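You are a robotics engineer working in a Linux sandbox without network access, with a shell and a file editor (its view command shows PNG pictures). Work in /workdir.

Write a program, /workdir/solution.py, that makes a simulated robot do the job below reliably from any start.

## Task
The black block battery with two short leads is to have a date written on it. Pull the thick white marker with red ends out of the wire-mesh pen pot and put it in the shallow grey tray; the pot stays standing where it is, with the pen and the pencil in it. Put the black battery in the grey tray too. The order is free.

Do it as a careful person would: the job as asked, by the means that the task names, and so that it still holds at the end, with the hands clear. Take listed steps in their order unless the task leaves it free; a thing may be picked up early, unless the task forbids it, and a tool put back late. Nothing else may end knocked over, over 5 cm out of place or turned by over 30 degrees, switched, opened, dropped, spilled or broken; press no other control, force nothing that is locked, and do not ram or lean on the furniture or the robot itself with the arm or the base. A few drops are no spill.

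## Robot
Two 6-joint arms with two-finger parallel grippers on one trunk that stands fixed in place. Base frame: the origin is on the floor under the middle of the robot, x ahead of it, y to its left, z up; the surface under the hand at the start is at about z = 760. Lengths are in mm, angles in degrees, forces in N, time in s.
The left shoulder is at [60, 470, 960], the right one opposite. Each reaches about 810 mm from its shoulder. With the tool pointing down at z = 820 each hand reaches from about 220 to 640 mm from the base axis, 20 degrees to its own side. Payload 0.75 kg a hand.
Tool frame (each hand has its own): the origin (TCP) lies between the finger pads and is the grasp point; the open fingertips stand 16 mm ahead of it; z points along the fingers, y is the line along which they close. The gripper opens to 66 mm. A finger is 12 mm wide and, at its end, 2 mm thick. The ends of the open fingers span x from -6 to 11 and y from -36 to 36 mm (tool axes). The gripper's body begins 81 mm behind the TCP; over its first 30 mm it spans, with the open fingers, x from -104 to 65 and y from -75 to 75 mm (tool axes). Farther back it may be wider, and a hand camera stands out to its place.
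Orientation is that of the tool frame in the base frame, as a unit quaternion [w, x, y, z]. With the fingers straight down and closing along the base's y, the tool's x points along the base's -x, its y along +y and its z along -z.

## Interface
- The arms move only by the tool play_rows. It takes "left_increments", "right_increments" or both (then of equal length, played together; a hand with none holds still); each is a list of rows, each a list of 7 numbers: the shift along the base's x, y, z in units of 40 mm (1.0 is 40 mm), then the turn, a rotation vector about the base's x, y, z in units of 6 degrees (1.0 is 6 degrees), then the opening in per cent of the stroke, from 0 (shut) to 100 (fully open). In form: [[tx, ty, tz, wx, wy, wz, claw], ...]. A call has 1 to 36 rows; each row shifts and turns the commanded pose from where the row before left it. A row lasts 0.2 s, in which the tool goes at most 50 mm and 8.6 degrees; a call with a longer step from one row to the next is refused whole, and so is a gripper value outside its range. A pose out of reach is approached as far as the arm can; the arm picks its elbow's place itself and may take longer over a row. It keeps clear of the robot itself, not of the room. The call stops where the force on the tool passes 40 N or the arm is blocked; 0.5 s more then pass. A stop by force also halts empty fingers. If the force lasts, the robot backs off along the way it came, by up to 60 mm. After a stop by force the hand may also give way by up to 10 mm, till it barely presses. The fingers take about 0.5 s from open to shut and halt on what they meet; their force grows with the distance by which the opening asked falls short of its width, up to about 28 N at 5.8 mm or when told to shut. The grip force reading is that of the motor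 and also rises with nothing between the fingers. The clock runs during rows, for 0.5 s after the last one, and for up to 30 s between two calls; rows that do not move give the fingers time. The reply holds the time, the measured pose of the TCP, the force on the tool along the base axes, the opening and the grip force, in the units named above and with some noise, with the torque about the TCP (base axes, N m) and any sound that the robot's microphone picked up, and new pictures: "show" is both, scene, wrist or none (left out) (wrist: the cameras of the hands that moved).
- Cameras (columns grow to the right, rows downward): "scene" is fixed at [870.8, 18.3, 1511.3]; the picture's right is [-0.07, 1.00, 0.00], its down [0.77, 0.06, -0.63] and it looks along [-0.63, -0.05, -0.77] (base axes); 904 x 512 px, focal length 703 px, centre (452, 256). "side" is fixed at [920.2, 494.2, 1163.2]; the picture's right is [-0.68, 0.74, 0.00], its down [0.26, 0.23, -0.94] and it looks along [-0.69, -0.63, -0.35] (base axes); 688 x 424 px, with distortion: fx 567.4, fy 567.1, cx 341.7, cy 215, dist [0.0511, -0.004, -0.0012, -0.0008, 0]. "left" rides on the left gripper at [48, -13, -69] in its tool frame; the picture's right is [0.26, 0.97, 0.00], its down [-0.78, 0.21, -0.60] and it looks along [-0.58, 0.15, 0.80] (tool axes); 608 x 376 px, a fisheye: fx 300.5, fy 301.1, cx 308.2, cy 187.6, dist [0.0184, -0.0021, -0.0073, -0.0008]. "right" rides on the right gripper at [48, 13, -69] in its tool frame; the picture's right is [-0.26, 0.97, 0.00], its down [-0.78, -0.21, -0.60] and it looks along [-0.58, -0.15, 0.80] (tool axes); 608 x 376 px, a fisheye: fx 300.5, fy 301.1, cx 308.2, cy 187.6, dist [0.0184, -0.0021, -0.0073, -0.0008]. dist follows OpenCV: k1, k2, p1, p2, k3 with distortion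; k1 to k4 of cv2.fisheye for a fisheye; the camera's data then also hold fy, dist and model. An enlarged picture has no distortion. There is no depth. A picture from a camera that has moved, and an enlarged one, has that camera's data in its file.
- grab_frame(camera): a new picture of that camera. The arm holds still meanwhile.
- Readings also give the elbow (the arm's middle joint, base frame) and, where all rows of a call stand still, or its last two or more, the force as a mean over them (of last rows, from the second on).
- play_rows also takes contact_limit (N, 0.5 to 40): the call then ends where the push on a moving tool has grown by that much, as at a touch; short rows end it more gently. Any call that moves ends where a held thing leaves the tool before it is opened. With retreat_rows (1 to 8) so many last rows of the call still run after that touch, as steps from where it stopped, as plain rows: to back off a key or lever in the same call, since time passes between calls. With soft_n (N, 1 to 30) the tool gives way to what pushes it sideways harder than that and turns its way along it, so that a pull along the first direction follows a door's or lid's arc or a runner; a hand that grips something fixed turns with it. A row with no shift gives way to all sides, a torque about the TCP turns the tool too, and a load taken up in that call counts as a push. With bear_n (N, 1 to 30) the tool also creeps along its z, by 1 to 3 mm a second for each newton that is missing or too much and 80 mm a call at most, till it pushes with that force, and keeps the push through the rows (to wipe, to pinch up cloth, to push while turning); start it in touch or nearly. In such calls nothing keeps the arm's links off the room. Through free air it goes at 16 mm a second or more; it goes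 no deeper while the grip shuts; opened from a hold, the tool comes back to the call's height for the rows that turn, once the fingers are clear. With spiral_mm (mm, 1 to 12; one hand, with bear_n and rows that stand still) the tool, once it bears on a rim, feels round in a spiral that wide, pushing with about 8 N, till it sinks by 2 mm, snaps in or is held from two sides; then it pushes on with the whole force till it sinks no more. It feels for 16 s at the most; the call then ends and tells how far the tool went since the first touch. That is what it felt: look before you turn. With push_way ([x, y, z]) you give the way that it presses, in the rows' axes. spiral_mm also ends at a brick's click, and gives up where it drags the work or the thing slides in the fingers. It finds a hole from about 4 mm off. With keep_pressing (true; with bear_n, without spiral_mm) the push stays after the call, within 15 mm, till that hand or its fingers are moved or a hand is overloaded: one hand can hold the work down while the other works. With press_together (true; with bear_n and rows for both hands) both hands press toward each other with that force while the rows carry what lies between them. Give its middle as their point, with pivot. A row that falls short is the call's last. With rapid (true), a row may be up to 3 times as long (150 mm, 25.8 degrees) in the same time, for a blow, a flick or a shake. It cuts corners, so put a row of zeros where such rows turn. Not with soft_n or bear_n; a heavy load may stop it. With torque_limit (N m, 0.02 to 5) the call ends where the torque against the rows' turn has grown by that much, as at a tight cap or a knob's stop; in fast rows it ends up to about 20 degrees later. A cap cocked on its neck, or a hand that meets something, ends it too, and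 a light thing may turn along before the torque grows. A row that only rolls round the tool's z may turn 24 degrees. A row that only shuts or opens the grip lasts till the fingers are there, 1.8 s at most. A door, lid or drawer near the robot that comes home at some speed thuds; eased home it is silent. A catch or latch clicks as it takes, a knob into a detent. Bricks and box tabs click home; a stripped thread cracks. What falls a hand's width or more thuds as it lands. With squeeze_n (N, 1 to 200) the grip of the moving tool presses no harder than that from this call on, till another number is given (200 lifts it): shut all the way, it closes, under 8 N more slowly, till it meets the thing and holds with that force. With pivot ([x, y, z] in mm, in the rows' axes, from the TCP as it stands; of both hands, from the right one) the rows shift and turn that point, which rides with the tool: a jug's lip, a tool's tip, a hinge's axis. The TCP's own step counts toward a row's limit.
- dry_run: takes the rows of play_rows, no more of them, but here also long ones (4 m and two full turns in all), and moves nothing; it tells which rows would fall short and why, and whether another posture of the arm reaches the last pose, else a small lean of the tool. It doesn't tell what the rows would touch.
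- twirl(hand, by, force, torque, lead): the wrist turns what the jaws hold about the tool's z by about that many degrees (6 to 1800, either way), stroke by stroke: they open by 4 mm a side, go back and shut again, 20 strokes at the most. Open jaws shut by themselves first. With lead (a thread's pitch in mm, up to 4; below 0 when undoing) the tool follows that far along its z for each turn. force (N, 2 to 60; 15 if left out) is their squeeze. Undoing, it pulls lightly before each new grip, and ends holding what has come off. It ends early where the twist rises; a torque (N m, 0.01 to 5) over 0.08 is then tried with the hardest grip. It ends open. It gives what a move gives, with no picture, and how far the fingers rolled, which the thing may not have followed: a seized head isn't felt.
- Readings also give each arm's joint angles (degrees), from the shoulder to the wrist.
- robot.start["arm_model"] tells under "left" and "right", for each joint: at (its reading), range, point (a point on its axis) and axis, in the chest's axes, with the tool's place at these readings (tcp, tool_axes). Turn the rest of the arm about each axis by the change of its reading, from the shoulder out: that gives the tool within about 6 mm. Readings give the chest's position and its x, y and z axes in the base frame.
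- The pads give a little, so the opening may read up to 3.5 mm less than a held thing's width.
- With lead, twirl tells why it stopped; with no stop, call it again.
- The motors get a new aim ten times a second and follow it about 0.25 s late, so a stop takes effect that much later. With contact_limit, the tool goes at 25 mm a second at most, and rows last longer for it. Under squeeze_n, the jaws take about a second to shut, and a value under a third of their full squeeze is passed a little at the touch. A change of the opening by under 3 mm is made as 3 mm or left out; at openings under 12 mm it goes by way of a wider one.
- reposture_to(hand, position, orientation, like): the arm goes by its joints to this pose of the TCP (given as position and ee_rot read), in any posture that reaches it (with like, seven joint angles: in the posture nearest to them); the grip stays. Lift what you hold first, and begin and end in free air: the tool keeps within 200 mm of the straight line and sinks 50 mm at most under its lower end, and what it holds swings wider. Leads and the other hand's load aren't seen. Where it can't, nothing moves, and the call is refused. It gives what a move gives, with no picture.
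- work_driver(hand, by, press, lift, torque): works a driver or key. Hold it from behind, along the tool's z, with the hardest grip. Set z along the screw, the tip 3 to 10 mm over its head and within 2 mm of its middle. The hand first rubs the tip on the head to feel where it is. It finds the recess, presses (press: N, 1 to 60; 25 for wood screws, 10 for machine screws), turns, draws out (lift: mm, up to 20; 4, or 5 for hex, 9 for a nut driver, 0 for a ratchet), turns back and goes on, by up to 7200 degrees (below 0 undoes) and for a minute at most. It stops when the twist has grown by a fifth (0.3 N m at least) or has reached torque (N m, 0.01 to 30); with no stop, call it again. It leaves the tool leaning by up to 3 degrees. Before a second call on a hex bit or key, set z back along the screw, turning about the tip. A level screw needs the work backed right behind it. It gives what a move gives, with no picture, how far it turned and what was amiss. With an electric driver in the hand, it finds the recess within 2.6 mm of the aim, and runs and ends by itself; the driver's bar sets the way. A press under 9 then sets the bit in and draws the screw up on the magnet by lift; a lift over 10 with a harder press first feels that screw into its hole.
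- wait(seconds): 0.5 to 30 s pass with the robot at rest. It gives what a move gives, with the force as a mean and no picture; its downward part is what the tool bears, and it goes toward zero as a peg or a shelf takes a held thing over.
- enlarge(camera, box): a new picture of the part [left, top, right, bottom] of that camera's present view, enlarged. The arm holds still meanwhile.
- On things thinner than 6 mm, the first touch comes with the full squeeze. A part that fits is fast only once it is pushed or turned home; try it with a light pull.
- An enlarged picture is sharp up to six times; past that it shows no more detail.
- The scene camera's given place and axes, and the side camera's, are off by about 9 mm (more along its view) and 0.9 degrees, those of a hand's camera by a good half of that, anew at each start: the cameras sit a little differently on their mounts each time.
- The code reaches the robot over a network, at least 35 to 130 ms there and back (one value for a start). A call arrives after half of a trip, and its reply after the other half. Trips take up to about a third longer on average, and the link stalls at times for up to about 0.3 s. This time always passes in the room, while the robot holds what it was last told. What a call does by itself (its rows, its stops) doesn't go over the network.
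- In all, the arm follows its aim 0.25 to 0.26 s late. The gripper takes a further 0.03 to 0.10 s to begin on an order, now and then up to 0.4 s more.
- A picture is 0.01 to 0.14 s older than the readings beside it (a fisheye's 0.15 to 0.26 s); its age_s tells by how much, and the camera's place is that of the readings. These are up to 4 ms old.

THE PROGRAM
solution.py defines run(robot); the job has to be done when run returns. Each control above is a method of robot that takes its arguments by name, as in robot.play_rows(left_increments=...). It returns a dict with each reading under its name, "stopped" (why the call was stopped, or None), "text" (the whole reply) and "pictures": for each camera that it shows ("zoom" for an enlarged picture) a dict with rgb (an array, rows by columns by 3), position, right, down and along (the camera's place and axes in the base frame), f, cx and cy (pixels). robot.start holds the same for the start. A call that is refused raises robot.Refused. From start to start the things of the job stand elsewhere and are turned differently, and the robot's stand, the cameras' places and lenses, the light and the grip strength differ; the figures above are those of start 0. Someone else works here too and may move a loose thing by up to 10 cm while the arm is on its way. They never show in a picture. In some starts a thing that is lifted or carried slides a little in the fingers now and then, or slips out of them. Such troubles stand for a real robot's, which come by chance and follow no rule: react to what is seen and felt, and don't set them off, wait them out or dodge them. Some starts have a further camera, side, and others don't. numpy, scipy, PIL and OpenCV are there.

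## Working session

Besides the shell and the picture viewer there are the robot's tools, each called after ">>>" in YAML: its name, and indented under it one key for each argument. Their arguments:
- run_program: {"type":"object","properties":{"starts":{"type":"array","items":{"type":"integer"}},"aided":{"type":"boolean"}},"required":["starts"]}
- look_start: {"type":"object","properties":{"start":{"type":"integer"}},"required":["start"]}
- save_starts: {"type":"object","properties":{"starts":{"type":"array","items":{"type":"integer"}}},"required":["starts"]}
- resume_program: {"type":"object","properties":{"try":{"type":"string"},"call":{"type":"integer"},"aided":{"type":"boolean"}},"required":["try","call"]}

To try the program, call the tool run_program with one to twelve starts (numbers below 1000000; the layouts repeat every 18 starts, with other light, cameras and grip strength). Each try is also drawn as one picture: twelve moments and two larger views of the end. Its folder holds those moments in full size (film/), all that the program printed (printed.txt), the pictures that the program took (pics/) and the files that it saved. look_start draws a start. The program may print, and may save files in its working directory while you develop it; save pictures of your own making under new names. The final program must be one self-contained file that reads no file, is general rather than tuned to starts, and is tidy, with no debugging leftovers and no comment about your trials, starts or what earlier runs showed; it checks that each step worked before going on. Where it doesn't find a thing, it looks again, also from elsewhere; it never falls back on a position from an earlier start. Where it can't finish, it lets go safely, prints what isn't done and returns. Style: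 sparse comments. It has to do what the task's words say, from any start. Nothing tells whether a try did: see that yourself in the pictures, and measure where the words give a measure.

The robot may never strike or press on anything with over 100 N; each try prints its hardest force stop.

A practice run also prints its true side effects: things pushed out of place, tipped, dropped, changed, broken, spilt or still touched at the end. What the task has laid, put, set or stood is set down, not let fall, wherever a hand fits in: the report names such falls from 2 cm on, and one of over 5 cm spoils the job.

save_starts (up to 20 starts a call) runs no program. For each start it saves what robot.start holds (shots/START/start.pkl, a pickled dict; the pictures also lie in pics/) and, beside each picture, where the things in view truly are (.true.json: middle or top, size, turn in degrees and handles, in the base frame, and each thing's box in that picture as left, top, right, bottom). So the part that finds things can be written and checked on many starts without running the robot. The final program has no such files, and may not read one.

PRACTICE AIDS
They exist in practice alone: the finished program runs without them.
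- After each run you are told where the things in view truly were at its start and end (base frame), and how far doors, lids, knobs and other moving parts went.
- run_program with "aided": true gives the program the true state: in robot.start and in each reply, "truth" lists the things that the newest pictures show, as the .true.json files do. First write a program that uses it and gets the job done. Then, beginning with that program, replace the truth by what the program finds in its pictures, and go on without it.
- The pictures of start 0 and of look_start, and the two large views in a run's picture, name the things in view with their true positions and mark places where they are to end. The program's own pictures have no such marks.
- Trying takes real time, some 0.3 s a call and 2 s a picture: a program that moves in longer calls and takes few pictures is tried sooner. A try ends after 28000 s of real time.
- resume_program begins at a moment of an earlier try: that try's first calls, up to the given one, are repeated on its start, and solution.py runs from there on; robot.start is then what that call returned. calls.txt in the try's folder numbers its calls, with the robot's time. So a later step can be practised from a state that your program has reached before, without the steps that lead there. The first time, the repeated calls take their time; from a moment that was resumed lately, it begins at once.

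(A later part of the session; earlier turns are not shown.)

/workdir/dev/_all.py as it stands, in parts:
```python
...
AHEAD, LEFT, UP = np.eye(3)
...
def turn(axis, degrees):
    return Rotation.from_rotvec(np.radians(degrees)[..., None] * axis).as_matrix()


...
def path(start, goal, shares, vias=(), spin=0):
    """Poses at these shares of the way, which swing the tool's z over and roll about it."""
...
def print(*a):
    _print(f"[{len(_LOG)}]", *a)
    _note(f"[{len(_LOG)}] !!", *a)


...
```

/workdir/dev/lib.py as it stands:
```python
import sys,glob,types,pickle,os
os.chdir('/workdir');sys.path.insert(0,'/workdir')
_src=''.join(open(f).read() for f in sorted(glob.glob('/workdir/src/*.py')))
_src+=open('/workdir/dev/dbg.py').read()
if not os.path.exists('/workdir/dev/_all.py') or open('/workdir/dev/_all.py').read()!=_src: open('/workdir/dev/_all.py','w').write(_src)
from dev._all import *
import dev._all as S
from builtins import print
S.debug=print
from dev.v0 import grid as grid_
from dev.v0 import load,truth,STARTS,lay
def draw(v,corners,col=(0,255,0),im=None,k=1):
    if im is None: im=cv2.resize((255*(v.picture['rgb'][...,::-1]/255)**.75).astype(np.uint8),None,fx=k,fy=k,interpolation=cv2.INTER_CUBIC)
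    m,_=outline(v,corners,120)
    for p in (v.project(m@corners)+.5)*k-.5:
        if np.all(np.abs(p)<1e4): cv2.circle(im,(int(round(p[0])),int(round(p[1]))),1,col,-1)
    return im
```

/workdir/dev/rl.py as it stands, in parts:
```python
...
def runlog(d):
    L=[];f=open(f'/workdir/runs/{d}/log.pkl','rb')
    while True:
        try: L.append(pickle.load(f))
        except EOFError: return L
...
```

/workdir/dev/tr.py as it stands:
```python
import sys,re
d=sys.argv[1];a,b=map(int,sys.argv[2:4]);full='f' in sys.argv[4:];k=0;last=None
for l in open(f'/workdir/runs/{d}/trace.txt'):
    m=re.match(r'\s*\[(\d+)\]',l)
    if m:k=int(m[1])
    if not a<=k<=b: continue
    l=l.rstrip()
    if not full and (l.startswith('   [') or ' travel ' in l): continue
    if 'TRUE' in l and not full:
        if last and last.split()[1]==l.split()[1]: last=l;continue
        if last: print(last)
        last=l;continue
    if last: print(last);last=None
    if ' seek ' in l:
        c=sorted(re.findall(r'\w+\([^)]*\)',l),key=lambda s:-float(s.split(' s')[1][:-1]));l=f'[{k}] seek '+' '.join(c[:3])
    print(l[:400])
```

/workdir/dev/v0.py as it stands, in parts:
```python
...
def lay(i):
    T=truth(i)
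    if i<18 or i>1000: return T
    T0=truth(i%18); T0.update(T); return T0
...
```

>>> run_program:
  starts: [231,233,234,235,236,237,238,239]
  aided: true

```text
start 231: the program ran to its end; ended at 479 s after 183 calls; force stops 0; side effects: none; picture: runs/021_start231/film.png
truly, at the start (base frame, mm): marker pen middle [422.0, -83.0, 831.0], turned 17.0 degrees; parts tray top [390.0, 178.0, 764.0], turned -49.0 degrees; torch battery middle [329.0, -169.0, 770.0], turned 105.0 degrees; pen middle [419.0, -128.0, 835.0], turned 92.0 degrees; pencil middle [448.0, -116.0, 849.0], turned 151.0 degrees; pen pot middle [420.0, -100.0, 809.0], turned -90.0 degrees; parts tray middle [390.0, 178.0, 772.0], turned -49.0 degrees; volume knob middle [558.0, 14.0, 771.0], turned to 70.0 degrees (shut 0.0, open 270.0); torch tail cap middle [570.0, 220.0, 844.0], turned -90.0 degrees; bass knob middle [554.0, 33.0, 771.0], turned to -0.0 degrees (shut -135.0, open 135.0); phone middle [601.0, -64.0, 764.0], turned -78.0 degrees; treble knob middle [549.0, 52.0, 771.0], turned to 50.0 degrees (shut -135.0, open 135.0); torch reflector middle [611.0, -257.0, 777.0], turned -58.0 degrees; red clip jaw middle [630.0, -179.0, 767.0], turned to -0.0 degrees (shut 0.0, open 14.0); pocket torch switch middle [555.0, 220.0, 802.0], slid to -0.0 (shut 0.0, open 6.0); black lamp wire middle [639.0, -237.0, 782.0]
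truly, at the end (base frame, mm): marker pen middle [383.0, 176.0, 774.0], turned 134.0 degrees; parts tray top [390.0, 178.0, 764.0], turned -48.0 degrees; torch battery middle [383.0, 242.0, 774.0], turned 40.0 degrees; sponge middle [370.0, 600.0, 776.0]; stylus middle [520.0, -401.0, 764.0], turned 75.0 degrees; block battery middle [505.0, -579.0, 768.0], turned 82.0 degrees; rechargeable cell middle [555.0, 560.0, 771.0], turned -95.0 degrees; rechargeable cell middle [555.0, 492.0, 771.0], turned -91.0 degrees; glass fuse middle [506.0, -660.0, 763.0], turned -75.0 degrees; circuit board middle [605.0, -495.0, 767.0], turned -84.0 degrees; pen middle [421.0, -129.0, 835.0], turned 102.0 degrees; cell tray middle [585.0, 525.0, 767.0], turned -90.0 degrees; red probe middle [562.0, -616.0, 765.0], turned 90.0 degrees; pencil middle [448.0, -116.0, 849.0], turned 151.0 degrees; rechargeable cell middle [611.0, 560.0, 771.0], turned -87.0 degrees; rechargeable cell middle [611.0, 492.0, 771.0], turned -83.0 degrees
truly, parts that move: volume knob turns from 0 (shut) to 270 (open) degrees: 70 at the start, 70 to 70 on the way, 70 at the end; bass knob turns from -135 (shut) to 135 (open) degrees: -0 at the start, -0 to -0 on the way, -0 at the end; treble knob turns from -135 (shut) to 135 (open) degrees: 50 at the start, 50 to 50 on the way, 50 at the end; red clip jaw turns from 0 (shut) to 14 (open) degrees: -0 at the start, -0 to -0 on the way, -0 at the end; pocket torch switch slides from 0 (shut) to 6 (open) mm: -0 at the start, -0 to -0 on the way, -0 at the end; cell tester sliding contact slides from 0 (shut) to 12 (open) mm: 0 at the start, 0 to 0 on the way, 0 at the end; phone power button slides from 0 (shut) to 0 (open) mm: -0 at the start, -0 to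 -0 on the way, -0 at the end; phone volume down button slides from 0 (shut) to 0 (open) mm: -0 at the start, -0 to -0 on the way, -0 at the end
[11] Trying again: the battery is not where it was seen
[26] Trying again: the battery is not before the fingers
[35] Trying again: the battery is not where it was seen
[41] Trying again: the marker is not where it was seen
[94] Trying again: the battery has slipped out of the fingers
[136] Trying again: the battery is not where it was seen
[164] Trying again: the battery did not come to rest where it should
[183] Both lie in the tray.

start 233: the program ran to its end; ended at 178 s after 90 calls; force stops 0; side effects: none; picture: runs/021_start233/film.png
truly, at the start (base frame, mm): marker pen middle [472.0, -34.0, 831.0], turned 17.0 degrees; parts tray top [432.0, 163.0, 764.0], turned -115.0 degrees; torch battery middle [387.0, -124.0, 770.0], turned -73.0 degrees; pen middle [469.0, -78.0, 835.0], turned 92.0 degrees; pencil middle [498.0, -66.0, 849.0], turned 151.0 degrees; pen pot middle [470.0, -50.0, 809.0], turned -90.0 degrees; parts tray middle [432.0, 163.0, 772.0], turned -115.0 degrees; torch tail cap middle [620.0, 270.0, 844.0], turned -90.0 degrees; pocket torch switch middle [605.0, 270.0, 802.0], slid to -0.0 (shut 0.0, open 6.0); treble knob middle [599.0, 102.0, 771.0], turned to 50.0 degrees (shut -135.0, open 135.0); bass knob middle [604.0, 83.0, 771.0], turned to -0.0 degrees (shut -135.0, open 135.0); stylus middle [570.0, -351.0, 764.0], turned 75.0 degrees; pocket torch middle [620.0, 270.0, 798.0], turned -90.0 degrees; volume knob middle [608.0, 64.0, 771.0], turned to 70.0 degrees (shut 0.0, open 270.0); torch reflector middle [661.0, -207.0, 777.0], turned -58.0 degrees
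truly, at the end (base frame, mm): marker pen middle [447.0, 157.0, 774.0], turned 58.0 degrees; parts tray top [427.0, 167.0, 764.0], turned -116.0 degrees; torch battery middle [412.0, 229.0, 774.0], turned 90.0 degrees; sponge middle [420.0, 650.0, 776.0]; block battery middle [555.0, -529.0, 768.0], turned 82.0 degrees; glass fuse middle [556.0, -610.0, 763.0], turned -75.0 degrees; red probe middle [612.0, -566.0, 765.0], turned 90.0 degrees; stylus middle [570.0, -351.0, 764.0], turned 75.0 degrees
truly, parts that move: pocket torch switch slides from 0 (shut) to 6 (open) mm: -0 at the start, -0 to -0 on the way, -0 at the end; treble knob turns from -135 (shut) to 135 (open) degrees: 50 at the start, 50 to 50 on the way, 50 at the end; bass knob turns from -135 (shut) to 135 (open) degrees: -0 at the start, -0 to -0 on the way, -0 at the end; volume knob turns from 0 (shut) to 270 (open) degrees: 70 at the start, 70 to 70 on the way, 70 at the end; red clip jaw turns from 0 (shut) to 14 (open) degrees: -0 at the start, -0 to -0 on the way, -0 at the end
[19] Trying again: the battery has slipped out of the fingers
[90] Both lie in the tray.

start 234: the program ran to its end; ended at 255 s after 126 calls; force stops 0; side effects: pocket torch tipped; pocket torch was pushed out of place; marker pen was let fall 5 cm into its place; picture: runs/021_start234/film.png
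truly, at the start (base frame, mm): marker pen middle [472.0, -33.0, 831.0], turned 17.0 degrees; parts tray top [439.0, 168.0, 764.0], turned 7.0 degrees; torch battery middle [502.0, -193.0, 770.0], turned -13.0 degrees; pen middle [469.0, -78.0, 835.0], turned 92.0 degrees; pencil middle [498.0, -66.0, 849.0], turned 151.0 degrees; parts tray middle [439.0, 168.0, 772.0], turned 7.0 degrees; pen pot middle [470.0, -50.0, 809.0], turned -90.0 degrees; torch tail cap middle [620.0, 270.0, 844.0], turned -90.0 degrees; treble knob middle [599.0, 102.0, 771.0], turned to 50.0 degrees (shut -135.0, open 135.0); bass knob middle [604.0, 83.0, 771.0], turned to -0.0 degrees (shut -135.0, open 135.0); pocket torch middle [620.0, 270.0, 798.0], turned -90.0 degrees; volume knob middle [608.0, 64.0, 771.0], turned to 70.0 degrees (shut 0.0, open 270.0); stylus middle [570.0, -350.0, 764.0], turned 75.0 degrees; torch reflector middle [661.0, -207.0, 777.0], turned -58.0 degrees; amplifier middle [657.0, 95.0, 770.0], turned 103.0 degrees; black lamp wire middle [689.0, -187.0, 782.0]
truly, at the end (base frame, mm): marker pen middle [435.0, 187.0, 774.0], turned 18.0 degrees; parts tray top [436.0, 158.0, 764.0], turned 10.0 degrees; torch battery middle [453.0, 147.0, 774.0], turned 99.0 degrees; sponge middle [420.0, 650.0, 776.0]; stylus middle [570.0, -350.0, 764.0], turned 75.0 degrees; rechargeable cell middle [605.0, 542.0, 771.0], turned -91.0 degrees; rechargeable cell middle [605.0, 610.0, 771.0], turned -95.0 degrees; pen middle [469.0, -78.0, 835.0], turned 92.0 degrees; cell tester sliding contact middle [640.0, 445.0, 790.0], slid to 0.0 (shut 0.0, open 12.0); cell tray middle [635.0, 575.0, 767.0], turned -90.0 degrees; pencil middle [498.0, -66.0, 849.0],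 turned 151.0 degrees; rechargeable cell middle [661.0, 542.0, 771.0], turned -83.0 degrees
truly, parts that move: treble knob turns from -135 (shut) to 135 (open) degrees: 50 at the start, 50 to 50 on the way, 50 at the end; bass knob turns from -135 (shut) to 135 (open) degrees: -0 at the start, -0 to -0 on the way, -0 at the end; volume knob turns from 0 (shut) to 270 (open) degrees: 70 at the start, 70 to 70 on the way, 70 at the end; red clip jaw turns from 0 (shut) to 14 (open) degrees: -0 at the start, -0 to -0 on the way, -0 at the end; cell tester sliding contact slides from 0 (shut) to 12 (open) mm: 0 at the start, 0 to 0 on the way, 0 at the end; torch slide switch slides from 0 (shut) to 4 (open) mm: 0 at the start, 0 to 0 on the way, 0 at the end; pocket torch switch slides from 0 (shut) to 6 (open) mm: -0 at the start, -0 to -0 on the way, -0 at the end
[38] Trying again: the battery is not before the fingers
[90] Trying again: the marker has slipped out of the fingers
[126] Both lie in the tray.

start 235: the program ran to its end; ended at 265 s after 121 calls; force stops 0; side effects: none; picture: runs/021_start235/film.png
truly, at the start (base frame, mm): marker pen middle [522.0, 16.0, 831.0], turned 17.0 degrees; parts tray top [451.0, 217.0, 764.0], turned -99.0 degrees; torch battery middle [449.0, -176.0, 770.0], turned 107.0 degrees; pen middle [519.0, -28.0, 835.0], turned 92.0 degrees; pencil middle [548.0, -16.0, 849.0], turned 151.0 degrees; parts tray middle [451.0, 217.0, 772.0], turned -99.0 degrees; pen pot middle [520.0, 0.0, 809.0], turned -90.0 degrees; treble knob middle [649.0, 152.0, 771.0], turned to 50.0 degrees (shut -135.0, open 135.0); bass knob middle [654.0, 133.0, 771.0], turned to -0.0 degrees (shut -135.0, open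 135.0); volume knob middle [658.0, 114.0, 771.0], turned to 70.0 degrees (shut 0.0, open 270.0); torch tail cap middle [670.0, 320.0, 844.0], turned -90.0 degrees; stylus middle [620.0, -301.0, 764.0], turned 75.0 degrees; pocket torch switch middle [655.0, 320.0, 802.0], slid to -0.0 (shut 0.0, open 6.0); torch reflector middle [711.0, -157.0, 777.0], turned -58.0 degrees
truly, at the end (base frame, mm): marker pen middle [485.0, 213.0, 774.0], turned -85.0 degrees; parts tray top [455.0, 218.0, 764.0], turned -100.0 degrees; torch battery middle [416.0, 190.0, 774.0], turned 165.0 degrees; sponge middle [470.0, 700.0, 776.0]; block battery middle [605.0, -479.0, 768.0], turned 82.0 degrees; stylus middle [620.0, -301.0, 764.0], turned 75.0 degrees
truly, parts that move: treble knob turns from -135 (shut) to 135 (open) degrees: 50 at the start, 50 to 50 on the way, 50 at the end; bass knob turns from -135 (shut) to 135 (open) degrees: -0 at the start, -0 to -0 on the way, -0 at the end; volume knob turns from 0 (shut) to 270 (open) degrees: 70 at the start, 70 to 70 on the way, 70 at the end; pocket torch switch slides from 0 (shut) to 6 (open) mm: -0 at the start, -0 to -0 on the way, -0 at the end; red clip jaw turns from 0 (shut) to 14 (open) degrees: -0 at the start, -0 to -0 on the way, -0 at the end
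[79] Trying again: the marker has slipped out of the fingers
[121] Both lie in the tray.

start 236: the program ran to its end; ended at 324 s after 163 calls; force stops 0; side effects: parts tray was pushed out of place; picture: runs/021_start236/film.png
truly, at the start (base frame, mm): marker pen middle [472.0, -33.0, 831.0], turned 17.0 degrees; parts tray top [389.0, 122.0, 764.0], turned -102.0 degrees; torch battery middle [385.0, -205.0, 770.0], turned 159.0 degrees; parts tray middle [389.0, 122.0, 772.0], turned -102.0 degrees; pencil middle [498.0, -66.0, 849.0], turned 151.0 degrees; pen middle [469.0, -78.0, 835.0], turned 92.0 degrees; pen pot middle [470.0, -50.0, 809.0], turned -90.0 degrees; treble knob middle [599.0, 102.0, 771.0], turned to 50.0 degrees (shut -135.0, open 135.0); bass knob middle [604.0, 83.0, 771.0], turned to -0.0 degrees (shut -135.0, open 135.0); volume knob middle [608.0, 64.0, 771.0], turned to 70.0 degrees (shut 0.0, open 270.0); torch tail cap middle [620.0, 270.0, 844.0], turned -90.0 degrees; pocket torch switch middle [605.0, 270.0, 802.0], slid to -0.0 (shut 0.0, open 6.0); pocket torch middle [620.0, 270.0, 798.0], turned -90.0 degrees; amplifier middle [657.0, 95.0, 770.0], turned 103.0 degrees; phone middle [651.0, -13.0, 764.0], turned -78.0 degrees; amplifier power plug middle [713.0, 131.0, 770.0], turned 103.0 degrees
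truly, at the end (base frame, mm): marker pen middle [351.0, 129.0, 772.0], turned -103.0 degrees; parts tray top [337.0, 134.0, 764.0], turned -109.0 degrees; torch battery middle [310.0, 99.0, 774.0], turned -103.0 degrees; block battery middle [555.0, -529.0, 768.0], turned 82.0 degrees; stylus middle [570.0, -350.0, 764.0], turned 75.0 degrees; red probe middle [612.0, -566.0, 765.0], turned 90.0 degrees; circuit board middle [655.0, -445.0, 767.0], turned -84.0 degrees
truly, parts that move: treble knob turns from -135 (shut) to 135 (open) degrees: 50 at the start, 50 to 50 on the way, 50 at the end; bass knob turns from -135 (shut) to 135 (open) degrees: -0 at the start, -0 to -0 on the way, -0 at the end; volume knob turns from 0 (shut) to 270 (open) degrees: 70 at the start, 70 to 70 on the way, 70 at the end; pocket torch switch slides from 0 (shut) to 6 (open) mm: -0 at the start, -0 to -0 on the way, -0 at the end; red clip jaw turns from 0 (shut) to 14 (open) degrees: -0 at the start, -0 to -0 on the way, -0 at the end
[13] Trying again: the battery is not before the fingers
[68] Trying again: the marker has slipped out of the fingers
[97] Trying again: the tray is not where it was seen
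[104] Trying again: the marker did not come to rest where it should
[112] Trying again: the marker did not come to rest where it should
[163] Both lie in the tray.

start 237: the program ran to its end; ended at 362 s after 183 calls; force stops 0; side effects: none; picture: runs/021_start237/film.png
truly, at the start (base frame, mm): marker pen middle [472.0, -33.0, 831.0], turned 17.0 degrees; parts tray top [383.0, 161.0, 764.0], turned -23.0 degrees; torch battery middle [482.0, -218.0, 770.0], turned 14.0 degrees; pen middle [469.0, -78.0, 835.0], turned 92.0 degrees; pencil middle [498.0, -66.0, 849.0], turned 151.0 degrees; pen pot middle [470.0, -50.0, 809.0], turned -90.0 degrees; parts tray middle [383.0, 161.0, 772.0], turned -23.0 degrees; torch tail cap middle [620.0, 270.0, 844.0], turned -90.0 degrees; pocket torch switch middle [605.0, 270.0, 802.0], slid to -0.0 (shut 0.0, open 6.0); treble knob middle [599.0, 102.0, 771.0], turned to 50.0 degrees (shut -135.0, open 135.0); volume knob middle [608.0, 64.0, 771.0], turned to 70.0 degrees (shut 0.0, open 270.0); torch reflector middle [661.0, -207.0, 777.0], turned -58.0 degrees; stylus middle [570.0, -350.0, 764.0], turned 75.0 degrees; bass knob middle [604.0, 83.0, 771.0], turned to -0.0 degrees (shut -135.0, open 135.0); phone middle [651.0, -13.0, 764.0], turned -78.0 degrees; pocket torch middle [620.0, 270.0, 798.0], turned -90.0 degrees
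truly, at the end (base frame, mm): marker pen middle [411.0, 156.0, 774.0], turned -69.0 degrees; parts tray top [384.0, 161.0, 764.0], turned -23.0 degrees; torch battery middle [356.0, 145.0, 774.0], turned -109.0 degrees; stylus middle [570.0, -350.0, 764.0], turned 75.0 degrees; block battery middle [555.0, -529.0, 768.0], turned 82.0 degrees; rechargeable cell middle [605.0, 542.0, 771.0], turned -91.0 degrees; rechargeable cell middle [605.0, 610.0, 771.0], turned -95.0 degrees; pen middle [469.0, -78.0, 835.0], turned 92.0 degrees; cell tester sliding contact middle [640.0, 445.0, 790.0], slid to 0.0 (shut 0.0, open 12.0); pencil middle [498.0, -66.0, 849.0], turned 151.0 degrees; cell tray middle [635.0, 575.0, 767.0], turned -90.0 degrees; glass fuse middle [556.0, -610.0, 763.0], turned -75.0 degrees; rechargeable cell middle [661.0, 542.0, 771.0], turned -83.0 degrees
truly, parts that move: pocket torch switch slides from 0 (shut) to 6 (open) mm: -0 at the start, -0 to -0 on the way, -0 at the end; treble knob turns from -135 (shut) to 135 (open) degrees: 50 at the start, 50 to 50 on the way, 50 at the end; volume knob turns from 0 (shut) to 270 (open) degrees: 70 at the start, 70 to 70 on the way, 70 at the end; bass knob turns from -135 (shut) to 135 (open) degrees: -0 at the start, -0 to -0 on the way, 0 at the end; red clip jaw turns from 0 (shut) to 14 (open) degrees: -0 at the start, -0 to -0 on the way, -0 at the end; torch slide switch slides from 0 (shut) to 4 (open) mm: 0 at the start, 0 to 0 on the way, 0 at the end; cell tester sliding contact slides from 0 (shut) to 12 (open) mm: 0 at the start, 0 to 0 on the way, 0 at the end
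[62] Trying again: the battery did not come to rest where it should
[70] Trying again: the battery did not come to rest where it should
[78] Trying again: the battery did not come to rest where it should
[87] Trying again: the battery did not come to rest where it should
[94] Trying again: the battery did not come to rest where it should
[144] Trying again: the marker has slipped out of the fingers
[183] Both lie in the tray.

start 238: the program ran to its end; ended at 194 s after 90 calls; force stops 0; side effects: none; picture: runs/021_start238/film.png
truly, at the start (base frame, mm): marker pen middle [422.0, -83.0, 831.0], turned 17.0 degrees; parts tray top [391.0, 143.0, 764.0], turned 167.0 degrees; torch battery middle [452.0, -188.0, 770.0], turned -140.0 degrees; pen middle [419.0, -128.0, 835.0], turned 92.0 degrees; pencil middle [448.0, -116.0, 849.0], turned 151.0 degrees; pen pot middle [420.0, -100.0, 809.0], turned -90.0 degrees; parts tray middle [391.0, 143.0, 772.0], turned 167.0 degrees; torch tail cap middle [570.0, 220.0, 844.0], turned -90.0 degrees; pocket torch switch middle [555.0, 220.0, 802.0], slid to -0.0 (shut 0.0, open 6.0); treble knob middle [549.0, 52.0, 771.0], turned to 50.0 degrees (shut -135.0, open 135.0); pocket torch middle [570.0, 220.0, 798.0], turned -90.0 degrees; bass knob middle [554.0, 33.0, 771.0], turned to -0.0 degrees (shut -135.0, open 135.0); volume knob middle [558.0, 14.0, 771.0], turned to 70.0 degrees (shut 0.0, open 270.0); phone middle [601.0, -64.0, 764.0], turned -78.0 degrees; torch reflector middle [611.0, -257.0, 777.0], turned -58.0 degrees; amplifier middle [607.0, 45.0, 770.0], turned 102.0 degrees
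truly, at the end (base frame, mm): marker pen middle [393.0, 143.0, 774.0], turned 146.0 degrees; parts tray top [391.0, 138.0, 764.0], turned 168.0 degrees; torch battery middle [353.0, 125.0, 774.0], turned -103.0 degrees; sponge middle [370.0, 600.0, 776.0]; block battery middle [505.0, -579.0, 768.0], turned 82.0 degrees; stylus middle [520.0, -401.0, 764.0], turned 75.0 degrees; rechargeable cell middle [555.0, 492.0, 771.0], turned -91.0 degrees; cell tester sliding contact middle [590.0, 395.0, 790.0], slid to 0.0 (shut 0.0, open 12.0); cell tray middle [585.0, 525.0, 767.0], turned -90.0 degrees; circuit board middle [605.0, -495.0, 767.0], turned -84.0 degrees; red probe middle [562.0, -616.0, 765.0], turned 90.0 degrees; pen middle [419.0, -128.0, 835.0], turned 92.0 degrees; torch tail cap middle [570.0, 220.0, 844.0], turned -90.0 degrees; cell tester middle [610.0, 355.0, 776.0], turned -90.0 degrees; pencil middle [448.0, -116.0, 849.0], turned 151.0 degrees; pocket torch switch middle [555.0, 220.0, 802.0], slid to -0.0 (shut 0.0, open 6.0)
truly, parts that move: pocket torch switch slides from 0 (shut) to 6 (open) mm: -0 at the start, -0 to -0 on the way, -0 at the end; treble knob turns from -135 (shut) to 135 (open) degrees: 50 at the start, 50 to 50 on the way, 50 at the end; bass knob turns from -135 (shut) to 135 (open) degrees: -0 at the start, -0 to -0 on the way, -0 at the end; volume knob turns from 0 (shut) to 270 (open) degrees: 70 at the start, 70 to 70 on the way, 70 at the end; red clip jaw turns from 0 (shut) to 14 (open) degrees: -0 at the start, -0 to -0 on the way, -0 at the end; cell tester sliding contact slides from 0 (shut) to 12 (open) mm: 0 at the start, 0 to 0 on the way, 0 at the end; phone power button slides from 0 (shut) to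 0 (open) mm: -0 at the start, -0 to -0 on the way, -0 at the end
[47] Trying again: the marker has slipped out of the fingers
[90] Both lie in the tray.

start 239: the program ran to its end; ended at 365 s after 168 calls; force stops 0; side effects: none; picture: runs/021_start239/film.png
truly, at the start (base frame, mm): marker pen middle [422.0, -83.0, 831.0], turned 17.0 degrees; parts tray top [331.0, 86.0, 764.0], turned 175.0 degrees; torch battery middle [447.0, -185.0, 770.0], turned -150.0 degrees; pencil middle [448.0, -116.0, 849.0], turned 151.0 degrees; pen middle [419.0, -128.0, 835.0], turned 92.0 degrees; pen pot middle [420.0, -100.0, 809.0], turned -90.0 degrees; parts tray middle [331.0, 86.0, 772.0], turned 175.0 degrees; torch reflector middle [611.0, -257.0, 777.0], turned -58.0 degrees; stylus middle [520.0, -400.0, 764.0], turned 75.0 degrees; red clip jaw middle [630.0, -178.0, 767.0], turned to -0.0 degrees (shut 0.0, open 14.0); phone middle [601.0, -63.0, 764.0], turned -78.0 degrees; torch switch board middle [670.0, -211.0, 773.0], turned -146.0 degrees; lower torch shell middle [675.0, -212.0, 769.0], turned -141.0 degrees; volume knob middle [558.0, 14.0, 771.0], turned to 70.0 degrees (shut 0.0, open 270.0); small black clip jaw middle [685.0, -156.0, 767.0], turned to -0.0 degrees (shut 0.0, open 14.0); torch tail cap middle [570.0, 220.0, 844.0], turned -90.0 degrees
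truly, at the end (base frame, mm): marker pen middle [345.0, 99.0, 774.0], turned 171.0 degrees; parts tray top [331.0, 88.0, 764.0], turned 174.0 degrees; torch battery middle [288.0, 57.0, 774.0], turned -95.0 degrees; sponge middle [370.0, 600.0, 776.0]; stylus middle [520.0, -400.0, 764.0], turned 75.0 degrees; rechargeable cell middle [555.0, 492.0, 771.0], turned -91.0 degrees; block battery middle [505.0, -579.0, 768.0], turned 82.0 degrees; rechargeable cell middle [555.0, 560.0, 771.0], turned -95.0 degrees; cell tester sliding contact middle [590.0, 395.0, 790.0], slid to 0.0 (shut 0.0, open 12.0); cell tray middle [585.0, 525.0, 767.0], turned -90.0 degrees; rechargeable cell middle [611.0, 492.0, 771.0], turned -83.0 degrees; torch tail cap middle [570.0, 220.0, 844.0], turned -90.0 degrees; circuit board middle [605.0, -495.0, 767.0], turned -84.0 degrees; rechargeable cell middle [611.0, 560.0, 771.0], turned -87.0 degrees; pen middle [419.0, -128.0, 835.0], turned 92.0 degrees; cell tester middle [610.0, 355.0, 776.0], turned -90.0 degrees
truly, parts that move: red clip jaw turns from 0 (shut) to 14 (open) degrees: -0 at the start, -0 to -0 on the way, -0 at the end; volume knob turns from 0 (shut) to 270 (open) degrees: 70 at the start, 70 to 70 on the way, 70 at the end; small black clip jaw turns from 0 (shut) to 14 (open) degrees: -0 at the start, -0 to -0 on the way, -0 at the end; cell tester sliding contact slides from 0 (shut) to 12 (open) mm: 0 at the start, 0 to 0 on the way, 0 at the end; bass knob turns from -135 (shut) to 135 (open) degrees: -0 at the start, -0 to -0 on the way, -0 at the end; treble knob turns from -135 (shut) to 135 (open) degrees: 50 at the start, 50 to 50 on the way, 50 at the end; torch slide switch slides from 0 (shut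) to 4 (open) mm: 0 at the start, 0 to 0 on the way, 0 at the end; pocket torch switch slides from 0 (shut) to 6 (open) mm: -0 at the start, -0 to -0 on the way, -0 at the end
[10] Trying again: the battery is not before the fingers
[39] Trying again: the battery has slipped out of the fingers
[54] Trying again: the battery is not where it was seen
[168] Both lie in the tray.
```

```bash
cd /workdir/runs; sed -n '/^\[7[0-9]\]/,$p' 021_start234/trace.txt | grep -v " seen \| mount " | cut -c1-170
```

```text
[72] plan left cost 25 52 tray [472. -33. 885.] z [ 0.32 -0.87 -0.37] y [0.94 0.34 0.  ]
[72] travel left [ 306.  530. 1048.] [436.  68. 912.] 499.0 ([[371.0, 299.0, 980.0]], 0)
   [73] t159.4 left at [434.5  71.6 914.6] err [-1.2  3.9  2.6] [-0.8  0.6  0.4] F [-10.2, 7.5, 5.7] w 65.8 sl 29.0 
[74] seek marker(521,31,782 yaw36 el90 s0.19) marker(525,25,794 yaw151 el90 s0.35) marker(508,14,801 yaw-157 el90 s0.25) marker(478,-31,834 yaw170 el90 s0.95)
[74] plan left cost 25 49 tray [477. -27. 885.] z [ 0.32 -0.87 -0.37] y [0.94 0.34 0.  ]
   [75] t164.0 left at [451.5  38.1 912.3] err [-1.4 -0.7 -0.4] [-0.6 -0.4 -0.4] F [-11.1, 9.0, 3.5] w 47.9 sl 31.0 
   [76] t165.2 left at [464.4   9.5 898.3] err [ 0.4  1.2 -1.3] [ 0.2 -0.1  0. ] F [-10.7, 10.4, 4.2] w 47.9 sl 32.0 
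[77] track marker(477,-30,831 yaw171 el90 s0.96) [-1.6  1.3 -0.5] [-0. -0.  0.]
[77] miss [-0.3 -2.1 38.7]
   [78] t167.8 left at [475.2 -24.8 883.2] err [ 0.1  0.4 -1.3] [ 0.2 -0.1  0.1] F [-11.7, 13.0, 4.4] w 47.9 sl 33.0 
[79] track marker(476,-28,831 yaw125 el90 s0.95) [-0.5  1.1 -0.7] [-0.  0.  0.]
[79] miss [-0.1 -0.4 -1.1]
   [80] t170.2 left at [475.7 -25.5 884.3] err [ 0.4 -0.6  0.3] [-0.1  0.6 -0. ] F [-11.8, 11.3, 4.6] w 15.4 sl 33.0 
[80] width 15.4
      TRUE marker pen [469. -34. 832.] yaw 125.0 tilt 90
   [81] t171.6 left at [473.  -27.4 884.4] err [ -1.7   2.  -24.9] [ 1.6  1.4 -0.3] F [-0.9, 1.8, -6.9] w 15.4 sl 30.0 
      TRUE marker pen [471. -37. 852.] yaw 83.0 tilt 90
   [82] t173.0 left at [474.5 -29.9 905. ] err [-0.2 -0.5 -4.4] [ 0.6  0.3 -0.3] F [1.0, 0.5, -7.0] w 15.4 sl 30.0 
      TRUE marker pen [473. -40. 877.] yaw -43.0 tilt 90
   [83] t174.3 left at [476.  -31.5 930.3] err [ 1.3 -2.1  0.3] [-0.3 -0.3  0.1] F [-0.3, 0.6, -8.3] w 15.4 sl 28.0 
      TRUE marker pen [472. -38. 902.] yaw 27.0 tilt 90
   [84] t175.7 left at [474.5 -31.  955.3] err [-0.2 -1.6  0. ] [ 0.2 -0.  -0.1] F [3.0, -2.4, -8.0] w 15.4 sl 26.0 
      TRUE marker pen [472. -37. 927.] yaw -77.0 tilt 90
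   [85] t177.1 left at [474.5 -30.  980.9] err [-0.2 -0.6  0.6] [-0.1  0.1  0.1] F [0.5, -1.1, -8.8] w 15.4 sl 26.0 
      TRUE marker pen [475. -37. 951.] yaw -14.0 tilt 90
   [86] t178.5 left at [ 477.3  -30.8 1005.3] err [ 2.6 -1.4 -0.6] [0.  0.1 0.3] F [2.3, -2.4, -7.7] w 15.4 sl 26.0 
[86] travel left [ 477.  -31. 1005.] [389. 181. 833.] 1193.0 ([[593.0, 235.0, 919.0]], 0)
      TRUE marker pen [440. 193. 850.] yaw 13.0 tilt 89
   [87] t184.4 left at [388.8 183.9 861.9] err [-0.5  2.4 29.3] [-0.1  4.3 -1.2] F [6.4, -5.6, -1.9] w 15.4 sl 62.0 
      TRUE marker pen [441. 190. 833.] yaw 14.0 tilt 91
   [88] t185.7 left at [390.  180.8 840.9] err [ 0.7 -0.7  8.3] [-0.5 -0.3 -0.3] F [3.3, -2.3, 5.9] w 15.4 sl 67.0 
[89] held 0.59 [-1.1  0.2  3.5] [-0.5 -4.1  1.1]
[89] tray tray(437,175,772 yaw7 el-1 s1.00) [-5.9  3.7 -0.4] [-0.   1.2  0.4]
[89] goal [383. 185. 783.] [434. 199. 776.] z [ 0.36  0.1  -0.93] 50.0
INJECT 12 10 1 2
      TRUE marker pen [437. 194. 774.] yaw 15.0 tilt 90
   [90] t189.9 left at [382.  184.7 825. ] err [-0.7  0.1  0.5] [-0.  -0.4  0. ] F [2.8, -2.4, 5.5] w 0.0 sl 61.0 
[90] !! Trying again: the marker has slipped out of the fingers
   [91] t190.9 left at [378.8 188.9 824.3] err [ -3.2   4.2 -14.7] [1.3 1.1 0.1] F [2.2, -2.3, -6.8] w 0.0 sl 64.0 
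   [92] t192.7 left at [378.3 189.3 824.3] err [-0.5  0.4  0. ] [ 0.2  0.2 -0.1] F [-2.4, 3.4, -0.1] w 16.1 sl 64.0 
   [93] t194.8 left at [379.1 187.7 920. ] err [ 0.8 -1.6 -4.3] [0.5 0.5 0.1] F [0.5, -0.2, -9.5] w 16.1 sl 69.0 
[93] travel left [379. 188. 920.] [ 301.  535. 1030.] 372.0 ([[340.0, 361.0, 975.0]], 0)
   [94] t202.3 left at [ 302.3  530.5 1045.2] err [ 0.8 -4.2 15.3] [1.9 2.4 0.4] F [-7.2, -2.2, -7.4] w 16.1 sl 73.0 
[98] plan left cost 28 45 tray [395. 181. 774.] z [ 0.  0. -1.] y [-0.24  0.97  0.  ]
[98] travel left [ 302.  530. 1045.] [380. 177. 884.] 396.0 ([[341.0, 354.0, 965.0]], 0)
   [99] t210.0 left at [379.  181.  883.8] err [-0.9  4.1 -0.3] [1.1 0.4 0.3] F [-10.8, 11.0, 0.8] w 65.5 sl 88.0 
[100] seek marker(437,197,773 yaw-165 el1 s0.90)
[100] plan left cost 27 43 tray [396. 186. 781.] z [ 0.  0. -1.] y [-0.26  0.97  0.  ]
   [101] t213.3 left at [394.6 185.  863.7] err [-1.8 -1.   0.1] [ 0.2 -0.3  0.1] F [-9.9, 6.9, 2.3] w 47.6 sl 89.0 
   [102] t214.5 left at [400.1 183.7 832.1] err [ 3.7 -2.3  3.5] [-0.5 -0.5 -0.3] F [2.5, -3.2, 5.1] w 47.6 sl 87.0 
   [103] t215.4 left at [397.7 185.5 828.5] err [ 1.3 -0.5 -0.1] [-0.1 -0.1 -0. ] F [2.5, -1.5, 3.6] w 47.6 sl 87.0 
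[104] track marker(438,197,770 yaw-165 el1 s0.95) [0.1 0.4 0.8] [0.1 0.4 0.1]
[104] miss [ 0.8  0.8 38.8]
   [105] t218.5 left at [396.3 187.2 789.2] err [-0.3  1.   0.6] [-0.  -0.  -0.1] F [3.0, -1.7, 5.2] w 47.6 sl 76.0 
[106] track marker(437,198,770 yaw-165 el1 s0.94) [-0.6  0.3  0.8] [0.4 0.6 0.2]
[106] miss [ 0.3 -0.8 -0.4]
   [107] t223.3 left at [396.4 186.8 776.6] err [  0.3  -0.5 -11.6] [-0.1 -0.  -0. ] F [3.2, -1.1, 8.1] w 47.6 sl 72.0 
   [108] t226.9 left at [396.3 186.8 776.6] err [-0.1  0.   0. ] [0. 0. 0.] F [2.6, -1.9, 10.0] w 47.6 sl 72.0 
[108] touch 0.0 rise -3.3
      TRUE torch battery [460. 145. 774.] yaw 99.0 tilt 0
      TRUE parts tray [443. 157. 772.] yaw 9.0 tilt 0
   [109] t228.3 left at [396.3 187.  776.6] err [0.  0.2 0. ] [ 0.1 -0.1  0.4] F [-1.6, 2.2, 7.5] w 15.4 sl 72.0 
[109] width 15.4
      TRUE marker pen [430. 201. 797.] yaw 14.0 tilt 82
      TRUE torch battery [455. 149. 774.] yaw 99.0 tilt 0
      TRUE parts tray [438. 161. 772.] yaw 10.0 tilt 0
   [110] t229.7 left at [388.2 192.9 800.1] err [ -8.1   5.9 -21.5] [1.7 2.3 0. ] F [-1.8, 1.5, -8.7] w 15.4 sl 84.0 
      TRUE marker pen [438. 195. 819.] yaw 14.0 tilt 84
   [111] t230.8 left at [396.6 186.2 821.1] err [ 0.3 -0.8 -0.5] [ 0.1  0.2 -0.1] F [-1.8, 0.3, -9.5] w 15.4 sl 86.0 
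[111] travel left [397. 186. 821.] [400. 184. 831.] 208.0 ([[398.0, 185.0, 826.0]], 0)
      TRUE marker pen [443. 193. 829.] yaw 14.0 tilt 84
   [112] t232.0 left at [401.7 185.1 830. ] err [ 1.6  1.  -0.7] [ 0.  -0.   0.1] F [0.7, 0.4, -8.9] w 15.4 sl 88.0 
[113] held 0.98 [-1.1  0.5 -0.9] [ 1.1 -0.1  0.4]
[113] tray tray(440,165,766 yaw10 el-0 s1.00) [-3.4 -5.7 -6.7] [0.1 0.1 3.1]
[113] goal [395. 176. 780.] [436. 189. 774.] z [ 0.01  0.02 -1.  ] 77.0
      TRUE marker pen [439. 184. 832.] yaw 17.0 tilt 85
   [114] t234.4 left at [397.3 173.2 838.3] err [ 2.2 -2.4 16.5] [-1.2 -1.6 -0.1] F [-8.5, 8.6, 2.6] w 15.4 sl 88.0 
      TRUE marker pen [436. 185. 815.] yaw 17.0 tilt 84
   [115] t235.3 left at [395.  174.7 822.7] err [-0.1 -0.9  0.9] [-0.1 -0.4 -0.1] F [-11.8, 10.9, 2.7] w 15.4 sl 88.0 
      TRUE marker pen [439. 183. 801.] yaw 17.0 tilt 84
   [116] t236.7 left at [397.5 173.  808.6] err [ 2.4 -2.6  2.8] [-0.4 -0.7 -0.1] F [2.5, -2.3, 5.1] w 15.4 sl 83.0 
      TRUE marker pen [439. 183. 776.] yaw 17.0 tilt 84
   [117] t240.3 left at [397.9 172.7 783.4] err [  0.4  -0.3 -25.2] [-0.1 -0.  -0. ] F [1.4, -2.0, 9.4] w 15.4 sl 76.0 
   [118] t243.9 left at [398.  172.7 783.4] err [0.1 0.  0. ] [-0.1 -0.  -0.1] F [-1.1, 1.5, 7.9] w 15.4 sl 76.0 
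[118] above 3.6
      TRUE marker pen [435. 187. 776.] yaw 17.0 tilt 83
      TRUE torch battery [452. 151. 774.] yaw 98.0 tilt 0
      TRUE parts tray [435. 163. 772.] yaw 8.0 tilt 0
   [119] t244.8 left at [393.7 176.6 783.6] err [ -4.3   3.9 -13.8] [1.3 1.2 0.2] F [1.3, -1.1, -4.4] w 15.4 sl 80.0 
      TRUE torch battery [453. 147. 774.] yaw 99.0 tilt 0
      TRUE parts tray [436. 158. 772.] yaw 10.0 tilt 0
   [120] t246.6 left at [393.9 177.4 783.8] err [0.2 0.8 0.2] [-0.   0.1 -0.1] F [-4.1, 3.0, 0.8] w 31.1 sl 80.0 
   [121] t248.8 left at [393.5 176.3 875. ] err [-0.4 -1.1 -8.8] [0.8 1.  0. ] F [0.1, -1.3, -9.0] w 31.5 sl 88.0 
[121] travel left [394. 176. 875.] [ 301.  535. 1030.] 401.0 ([[347.0, 356.0, 952.0]], 0)
   [122] t252.7 left at [ 306.3  531.5 1042.1] err [ 4.8 -3.2 12.2] [-2.9 -0.3  0.2] F [1.8, -1.5, -8.2] w 31.5 sl 77.0 
[126] !! Both lie in the tray.
```

View /workdir/runs/021_start234/film.png

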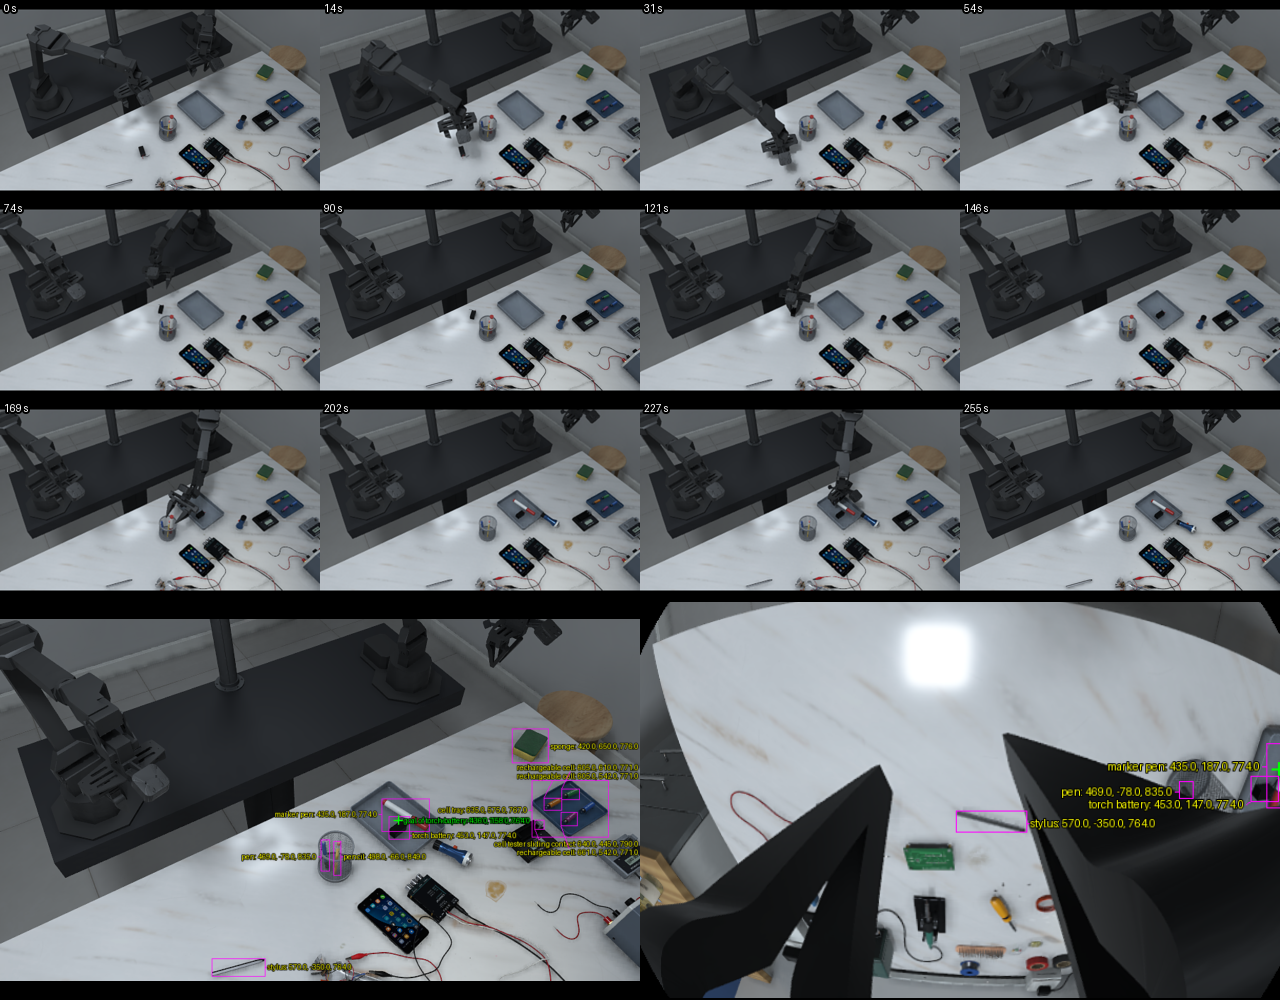

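```bash
cd /workdir/dev; cat v0.py | head -40; cat rl.py; cat > t_.py <<'EOF'
from lib import *
for i in (0,9,7):
    T=lay(i);p=np.array(T['pen pot']['centre']);print('--',i,p)
    for n,t in T.items():
        if 'centre' in t and 'size' in t and t['centre'][2]>776: print('  ',n,np.round(np.array(t['centre'])-p*(1,1,0)),t['size'],t.get('tilt'))
EOF
python t_.py
```

```text
import sys,os,pickle,numpy as np,cv2
sys.path.insert(0,'/workdir')
from mont import load,grid
from tr import truth
STARTS=sorted(int(d) for d in os.listdir('/workdir/shots'))
def lay(i):
    T=truth(i)
    if i<18 or i>1000: return T
    T0=truth(i%18); T0.update(T); return T0
class V0:
    def __init__(s,p):
        s.p=p;s.rgb=p['rgb'].astype(np.float32);s.eye=np.array(p['position'],float);s.axes=np.array([p['right'],p['down'],p['along']],float)
    def project(s,X):
        p=s.p;c=(np.asarray(X,float)-s.eye)@s.axes.T
        x,y,z=c[...,0],c[...,1],c[...,2];d=p.get('dist')
        if p.get('model')=='fisheye':
            r=np.hypot(x,y)+1e-9;t=np.arctan2(r,z);t2=np.minimum(t,1.3)**2
            k=t*(1+t2*(d[0]+t2*(d[1]+t2*(d[2]+t2*d[3]))))/r;u,v=x*k,y*k
        else:
            z=np.maximum(z,1e-3);u,v=x/z,y/z
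            if d is not None:
                r2=np.minimum(u*u+v*v,1.5);k=1+r2*(d[0]+r2*(d[1]+r2*d[4]))
                u,v=u*k+2*d[2]*u*v+d[3]*(r2+2*u*u),v*k+d[2]*(r2+2*v*v)+2*d[3]*u*v
        return np.stack([p['cx']+p['f']*u,p['cy']+p.get('fy',p['f'])*v],-1)
    def ortho(s,z,x0=150,x1=800,y0=-450,y1=500,st=2):
        X,Y=np.meshgrid(np.arange(x0,x1,st),np.arange(y0,y1,st),indexing='ij')
        m=s.project(np.stack([X,Y,np.full(X.shape,z)],-1)).astype(np.float32)
        return cv2.remap(s.rgb,m[...,0],m[...,1],1)
from lib import *
import json,glob
def runlog(d):
    L=[];f=open(f'/workdir/runs/{d}/log.pkl','rb')
    while True:
        try: L.append(pickle.load(f))
        except EOFError: return L
def pic(d,L,k,c=None):
    P=L[k][2]['pictures'];c=c or list(P)[0];p=dict(P[c]);n=sum(c in l[2]['pictures'] for l in L[:k]);p['rgb']=cv2.imread(sorted(glob.glob(f'/workdir/runs/{d}/pics/*_{c}.png'))[n])[...,::-1].copy();return p
def overlay(v,things,w=600):
    im=np.uint8(255*np.clip(v.picture['rgb']/v.white.mean()*.8,0,1)**.8)[...,::-1].copy();im[~v.free]//=2;im[~v.free,0]+=60
    k=w/im.shape[1];im=cv2.resize(im,None,fx=k,fy=k,interpolation=cv2.INTER_AREA)
    for t,col in zip(things,[(0,255,0),(0,0,255),(255,0,0),(0,255,255)]*5):
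      for part in t.kind.parts or ([red_end(apply(inv(t.pose),v.eye[None])[0],*e) for e in (CAP,PLUG)] if t.kind is MARKER else []):
        c=apply(t.pose,part);m,_=outline(v,c,50)
        for p in (v.project(m@c)+.5)*k-.5:
            if np.abs(p).max()<1e4: cv2.circle(im,(int(round(p[0])),int(round(p[1]))),1,col,-1)
    return im
import re
class FakeRobot:
    Refused=RuntimeError
    def __init__(s,d):
        s.d=d;s.L=runlog(d);s.start=s.reply(0)
    def reply(s,k):
        r=dict(s.L[k][2]);r['pictures']={c:pic(s.d,s.L,k,c) for c in r['pictures']};return r
    def play_rows(s,**a): return s.reply(s.k)
def looks(d,side=None):
    """replays the hand pictures of a run: yields call, arm, view"""
    R=FakeRobot(d);arms={s:Arm(R,s) for s in('left','right')};S.trace=lambda *a:0;dbg=S.debug
    for k,l in enumerate(R.L):
        if l[0]=='play_rows' and l[2]['pictures']:
            c=list(l[2]['pictures'])[0]
            if side and c!=side: continue
            R.k=k;S.debug=lambda *a:0;v=arms[c].look();S.debug=dbg;yield k,arms[c],v
def true_at(L,k,name):
    out=None
    for l in L[:k+1]:
        t=l[2].get('truth') or []
        for x in (t.get('things',[]) if isinstance(t,dict) else t):
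            if x['name']==name and 'centre' in x: out=x
    return out
def cache(pat='*'):
    for f in sorted(glob.glob(f'/workdir/dev/hc/{pat}.pkl')):
        for e in pickle.load(open(f,'rb')):
            v=View(e['picture'],e['white'],e['shift']);v.free=np.unpackbits(e['free'])[:v.free.size].reshape(v.free.shape)>0
            yield e,v
-- 0 [470. -50. 809.]
   marker pen [  2.  17. 831.] [135.0, 20.0, 18.0] 90
   pen [ -1. -28. 835.] [142.0, 12.0, 10.0] 97
   pencil [ 28. -16. 849.] [172.0, 8.0, 8.0] 96
   pen pot [  0.   0. 809.] [80.0, 80.0, 98.0] 0
   torch tail cap [150. 320. 844.] [25.0, 25.0, 16.0] 0
   torch reflector [ 191. -157.  777.] [46.0, 45.0, 23.0] 69
   pocket torch [150. 320. 798.] [35.0, 35.0, 76.0] 0
-- 9 [509. 651. 809.]
   marker pen [-10.  13. 831.] [135.0, 20.0, 18.0] 90
   pen [ 19. -21. 835.] [142.0, 12.0, 10.0] 97
   pencil [ 31.   8. 849.] [172.0, 8.0, 8.0] 96
   pen pot [  0.   0. 809.] [80.0, 80.0, 98.0] 0
-- 7 [470.  50. 809.]
   marker pen [  2.  16. 831.] [135.0, 20.0, 18.0] 90
   pen [ -1. -28. 835.] [142.0, 12.0, 10.0] 97
   pencil [ 28. -16. 849.] [172.0, 8.0, 8.0] 96
   pen pot [  0.   0. 809.] [80.0, 80.0, 98.0] 0
   torch tail cap [150. 320. 844.] [25.0, 25.0, 16.0] 0
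   torch reflector [ 191. -157.  777.] [46.0, 45.0, 23.0] 69
   pocket torch [150. 320. 798.] [35.0, 35.0, 76.0] 0
```

```bash
cd /workdir/dev; cat > t_.py <<'EOF'
from rl import *
A={}
for d in sorted(glob.glob('runs/0[12]*_start*')):
    d=os.path.basename(d)
    if not os.path.exists(f'runs/{d}/log.pkl'): continue
    L=runlog(d);i=int(d.split('start')[1]);p=lay(i%18)['pen pot'];R=turn(UP,p['yaw']+90)
    for l in L:
        t=l[2].get('truth') or []
        for x in (t.get('things',[]) if isinstance(t,dict) else t):
            if 'centre' in x and 'size' in x and x['name'] not in('marker pen','torch battery','parts tray'):
                A.setdefault(x['name'],(np.round((np.array(x['centre'])-np.array(p['centre'])*(1,1,0))@R),x['size'],x.get('tilt')))
for n,v in sorted(A.items(),key=lambda e:-e[1][0][2]): 
    if v[0][2]>770: print(n,*v)
print([(i,np.round(lay(i)['pen pot']['centre'][:2]).tolist(),lay(i)['pen pot']['yaw']) for i in range(18)])
EOF
python t_.py
```

```text
pencil [ 28. -16. 849.] [172.0, 8.0, 8.0] 96
torch tail cap [150. 320. 844.] [25.0, 25.0, 16.0] 0
pen [ -1. -28. 835.] [142.0, 12.0, 10.0] 97
pen pot [  0.   0. 809.] [80.0, 80.0, 98.0] 0
pocket torch [150. 320. 798.] [35.0, 35.0, 76.0] 0
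torch reflector [ 191. -157.  777.] [46.0, 45.0, 23.0] 69
cell tester [190. 455. 776.] [100.0, 84.0, 33.0] 0
cell charger [340. 620. 776.] [100.0, 84.0, 33.0] 0
torch switch board [ 250. -111.  773.] [34.0, 38.0, 24.0] 0
rechargeable cell [135. 592. 771.] [50.0, 14.0, 14.0] 0
[(0, [470.0, -50.0], -90.0), (1, [520.0, 0.0], -90.0), (2, [470.0, -50.0], -90.0), (3, [470.0, -50.0], -90.0), (4, [420.0, -100.0], -90.0), (5, [420.0, -100.0], -90.0), (6, [470.0, 0.0], -90.0), (7, [470.0, 50.0], -90.0), (8, [470.0, -100.0], -90.0), (9, [509.0, 651.0], -45.0), (10, [520.0, 0.0], -90.0), (11, [420.0, 0.0], -90.0), (12, [470.0, 0.0], -90.0), (13, [420.0, -50.0], -90.0), (14, [420.0, -100.0], -90.0), (15, [420.0, -100.0], -90.0), (16, [520.0, 0.0], -90.0), (17, [470.0, -50.0], -90.0)]
```

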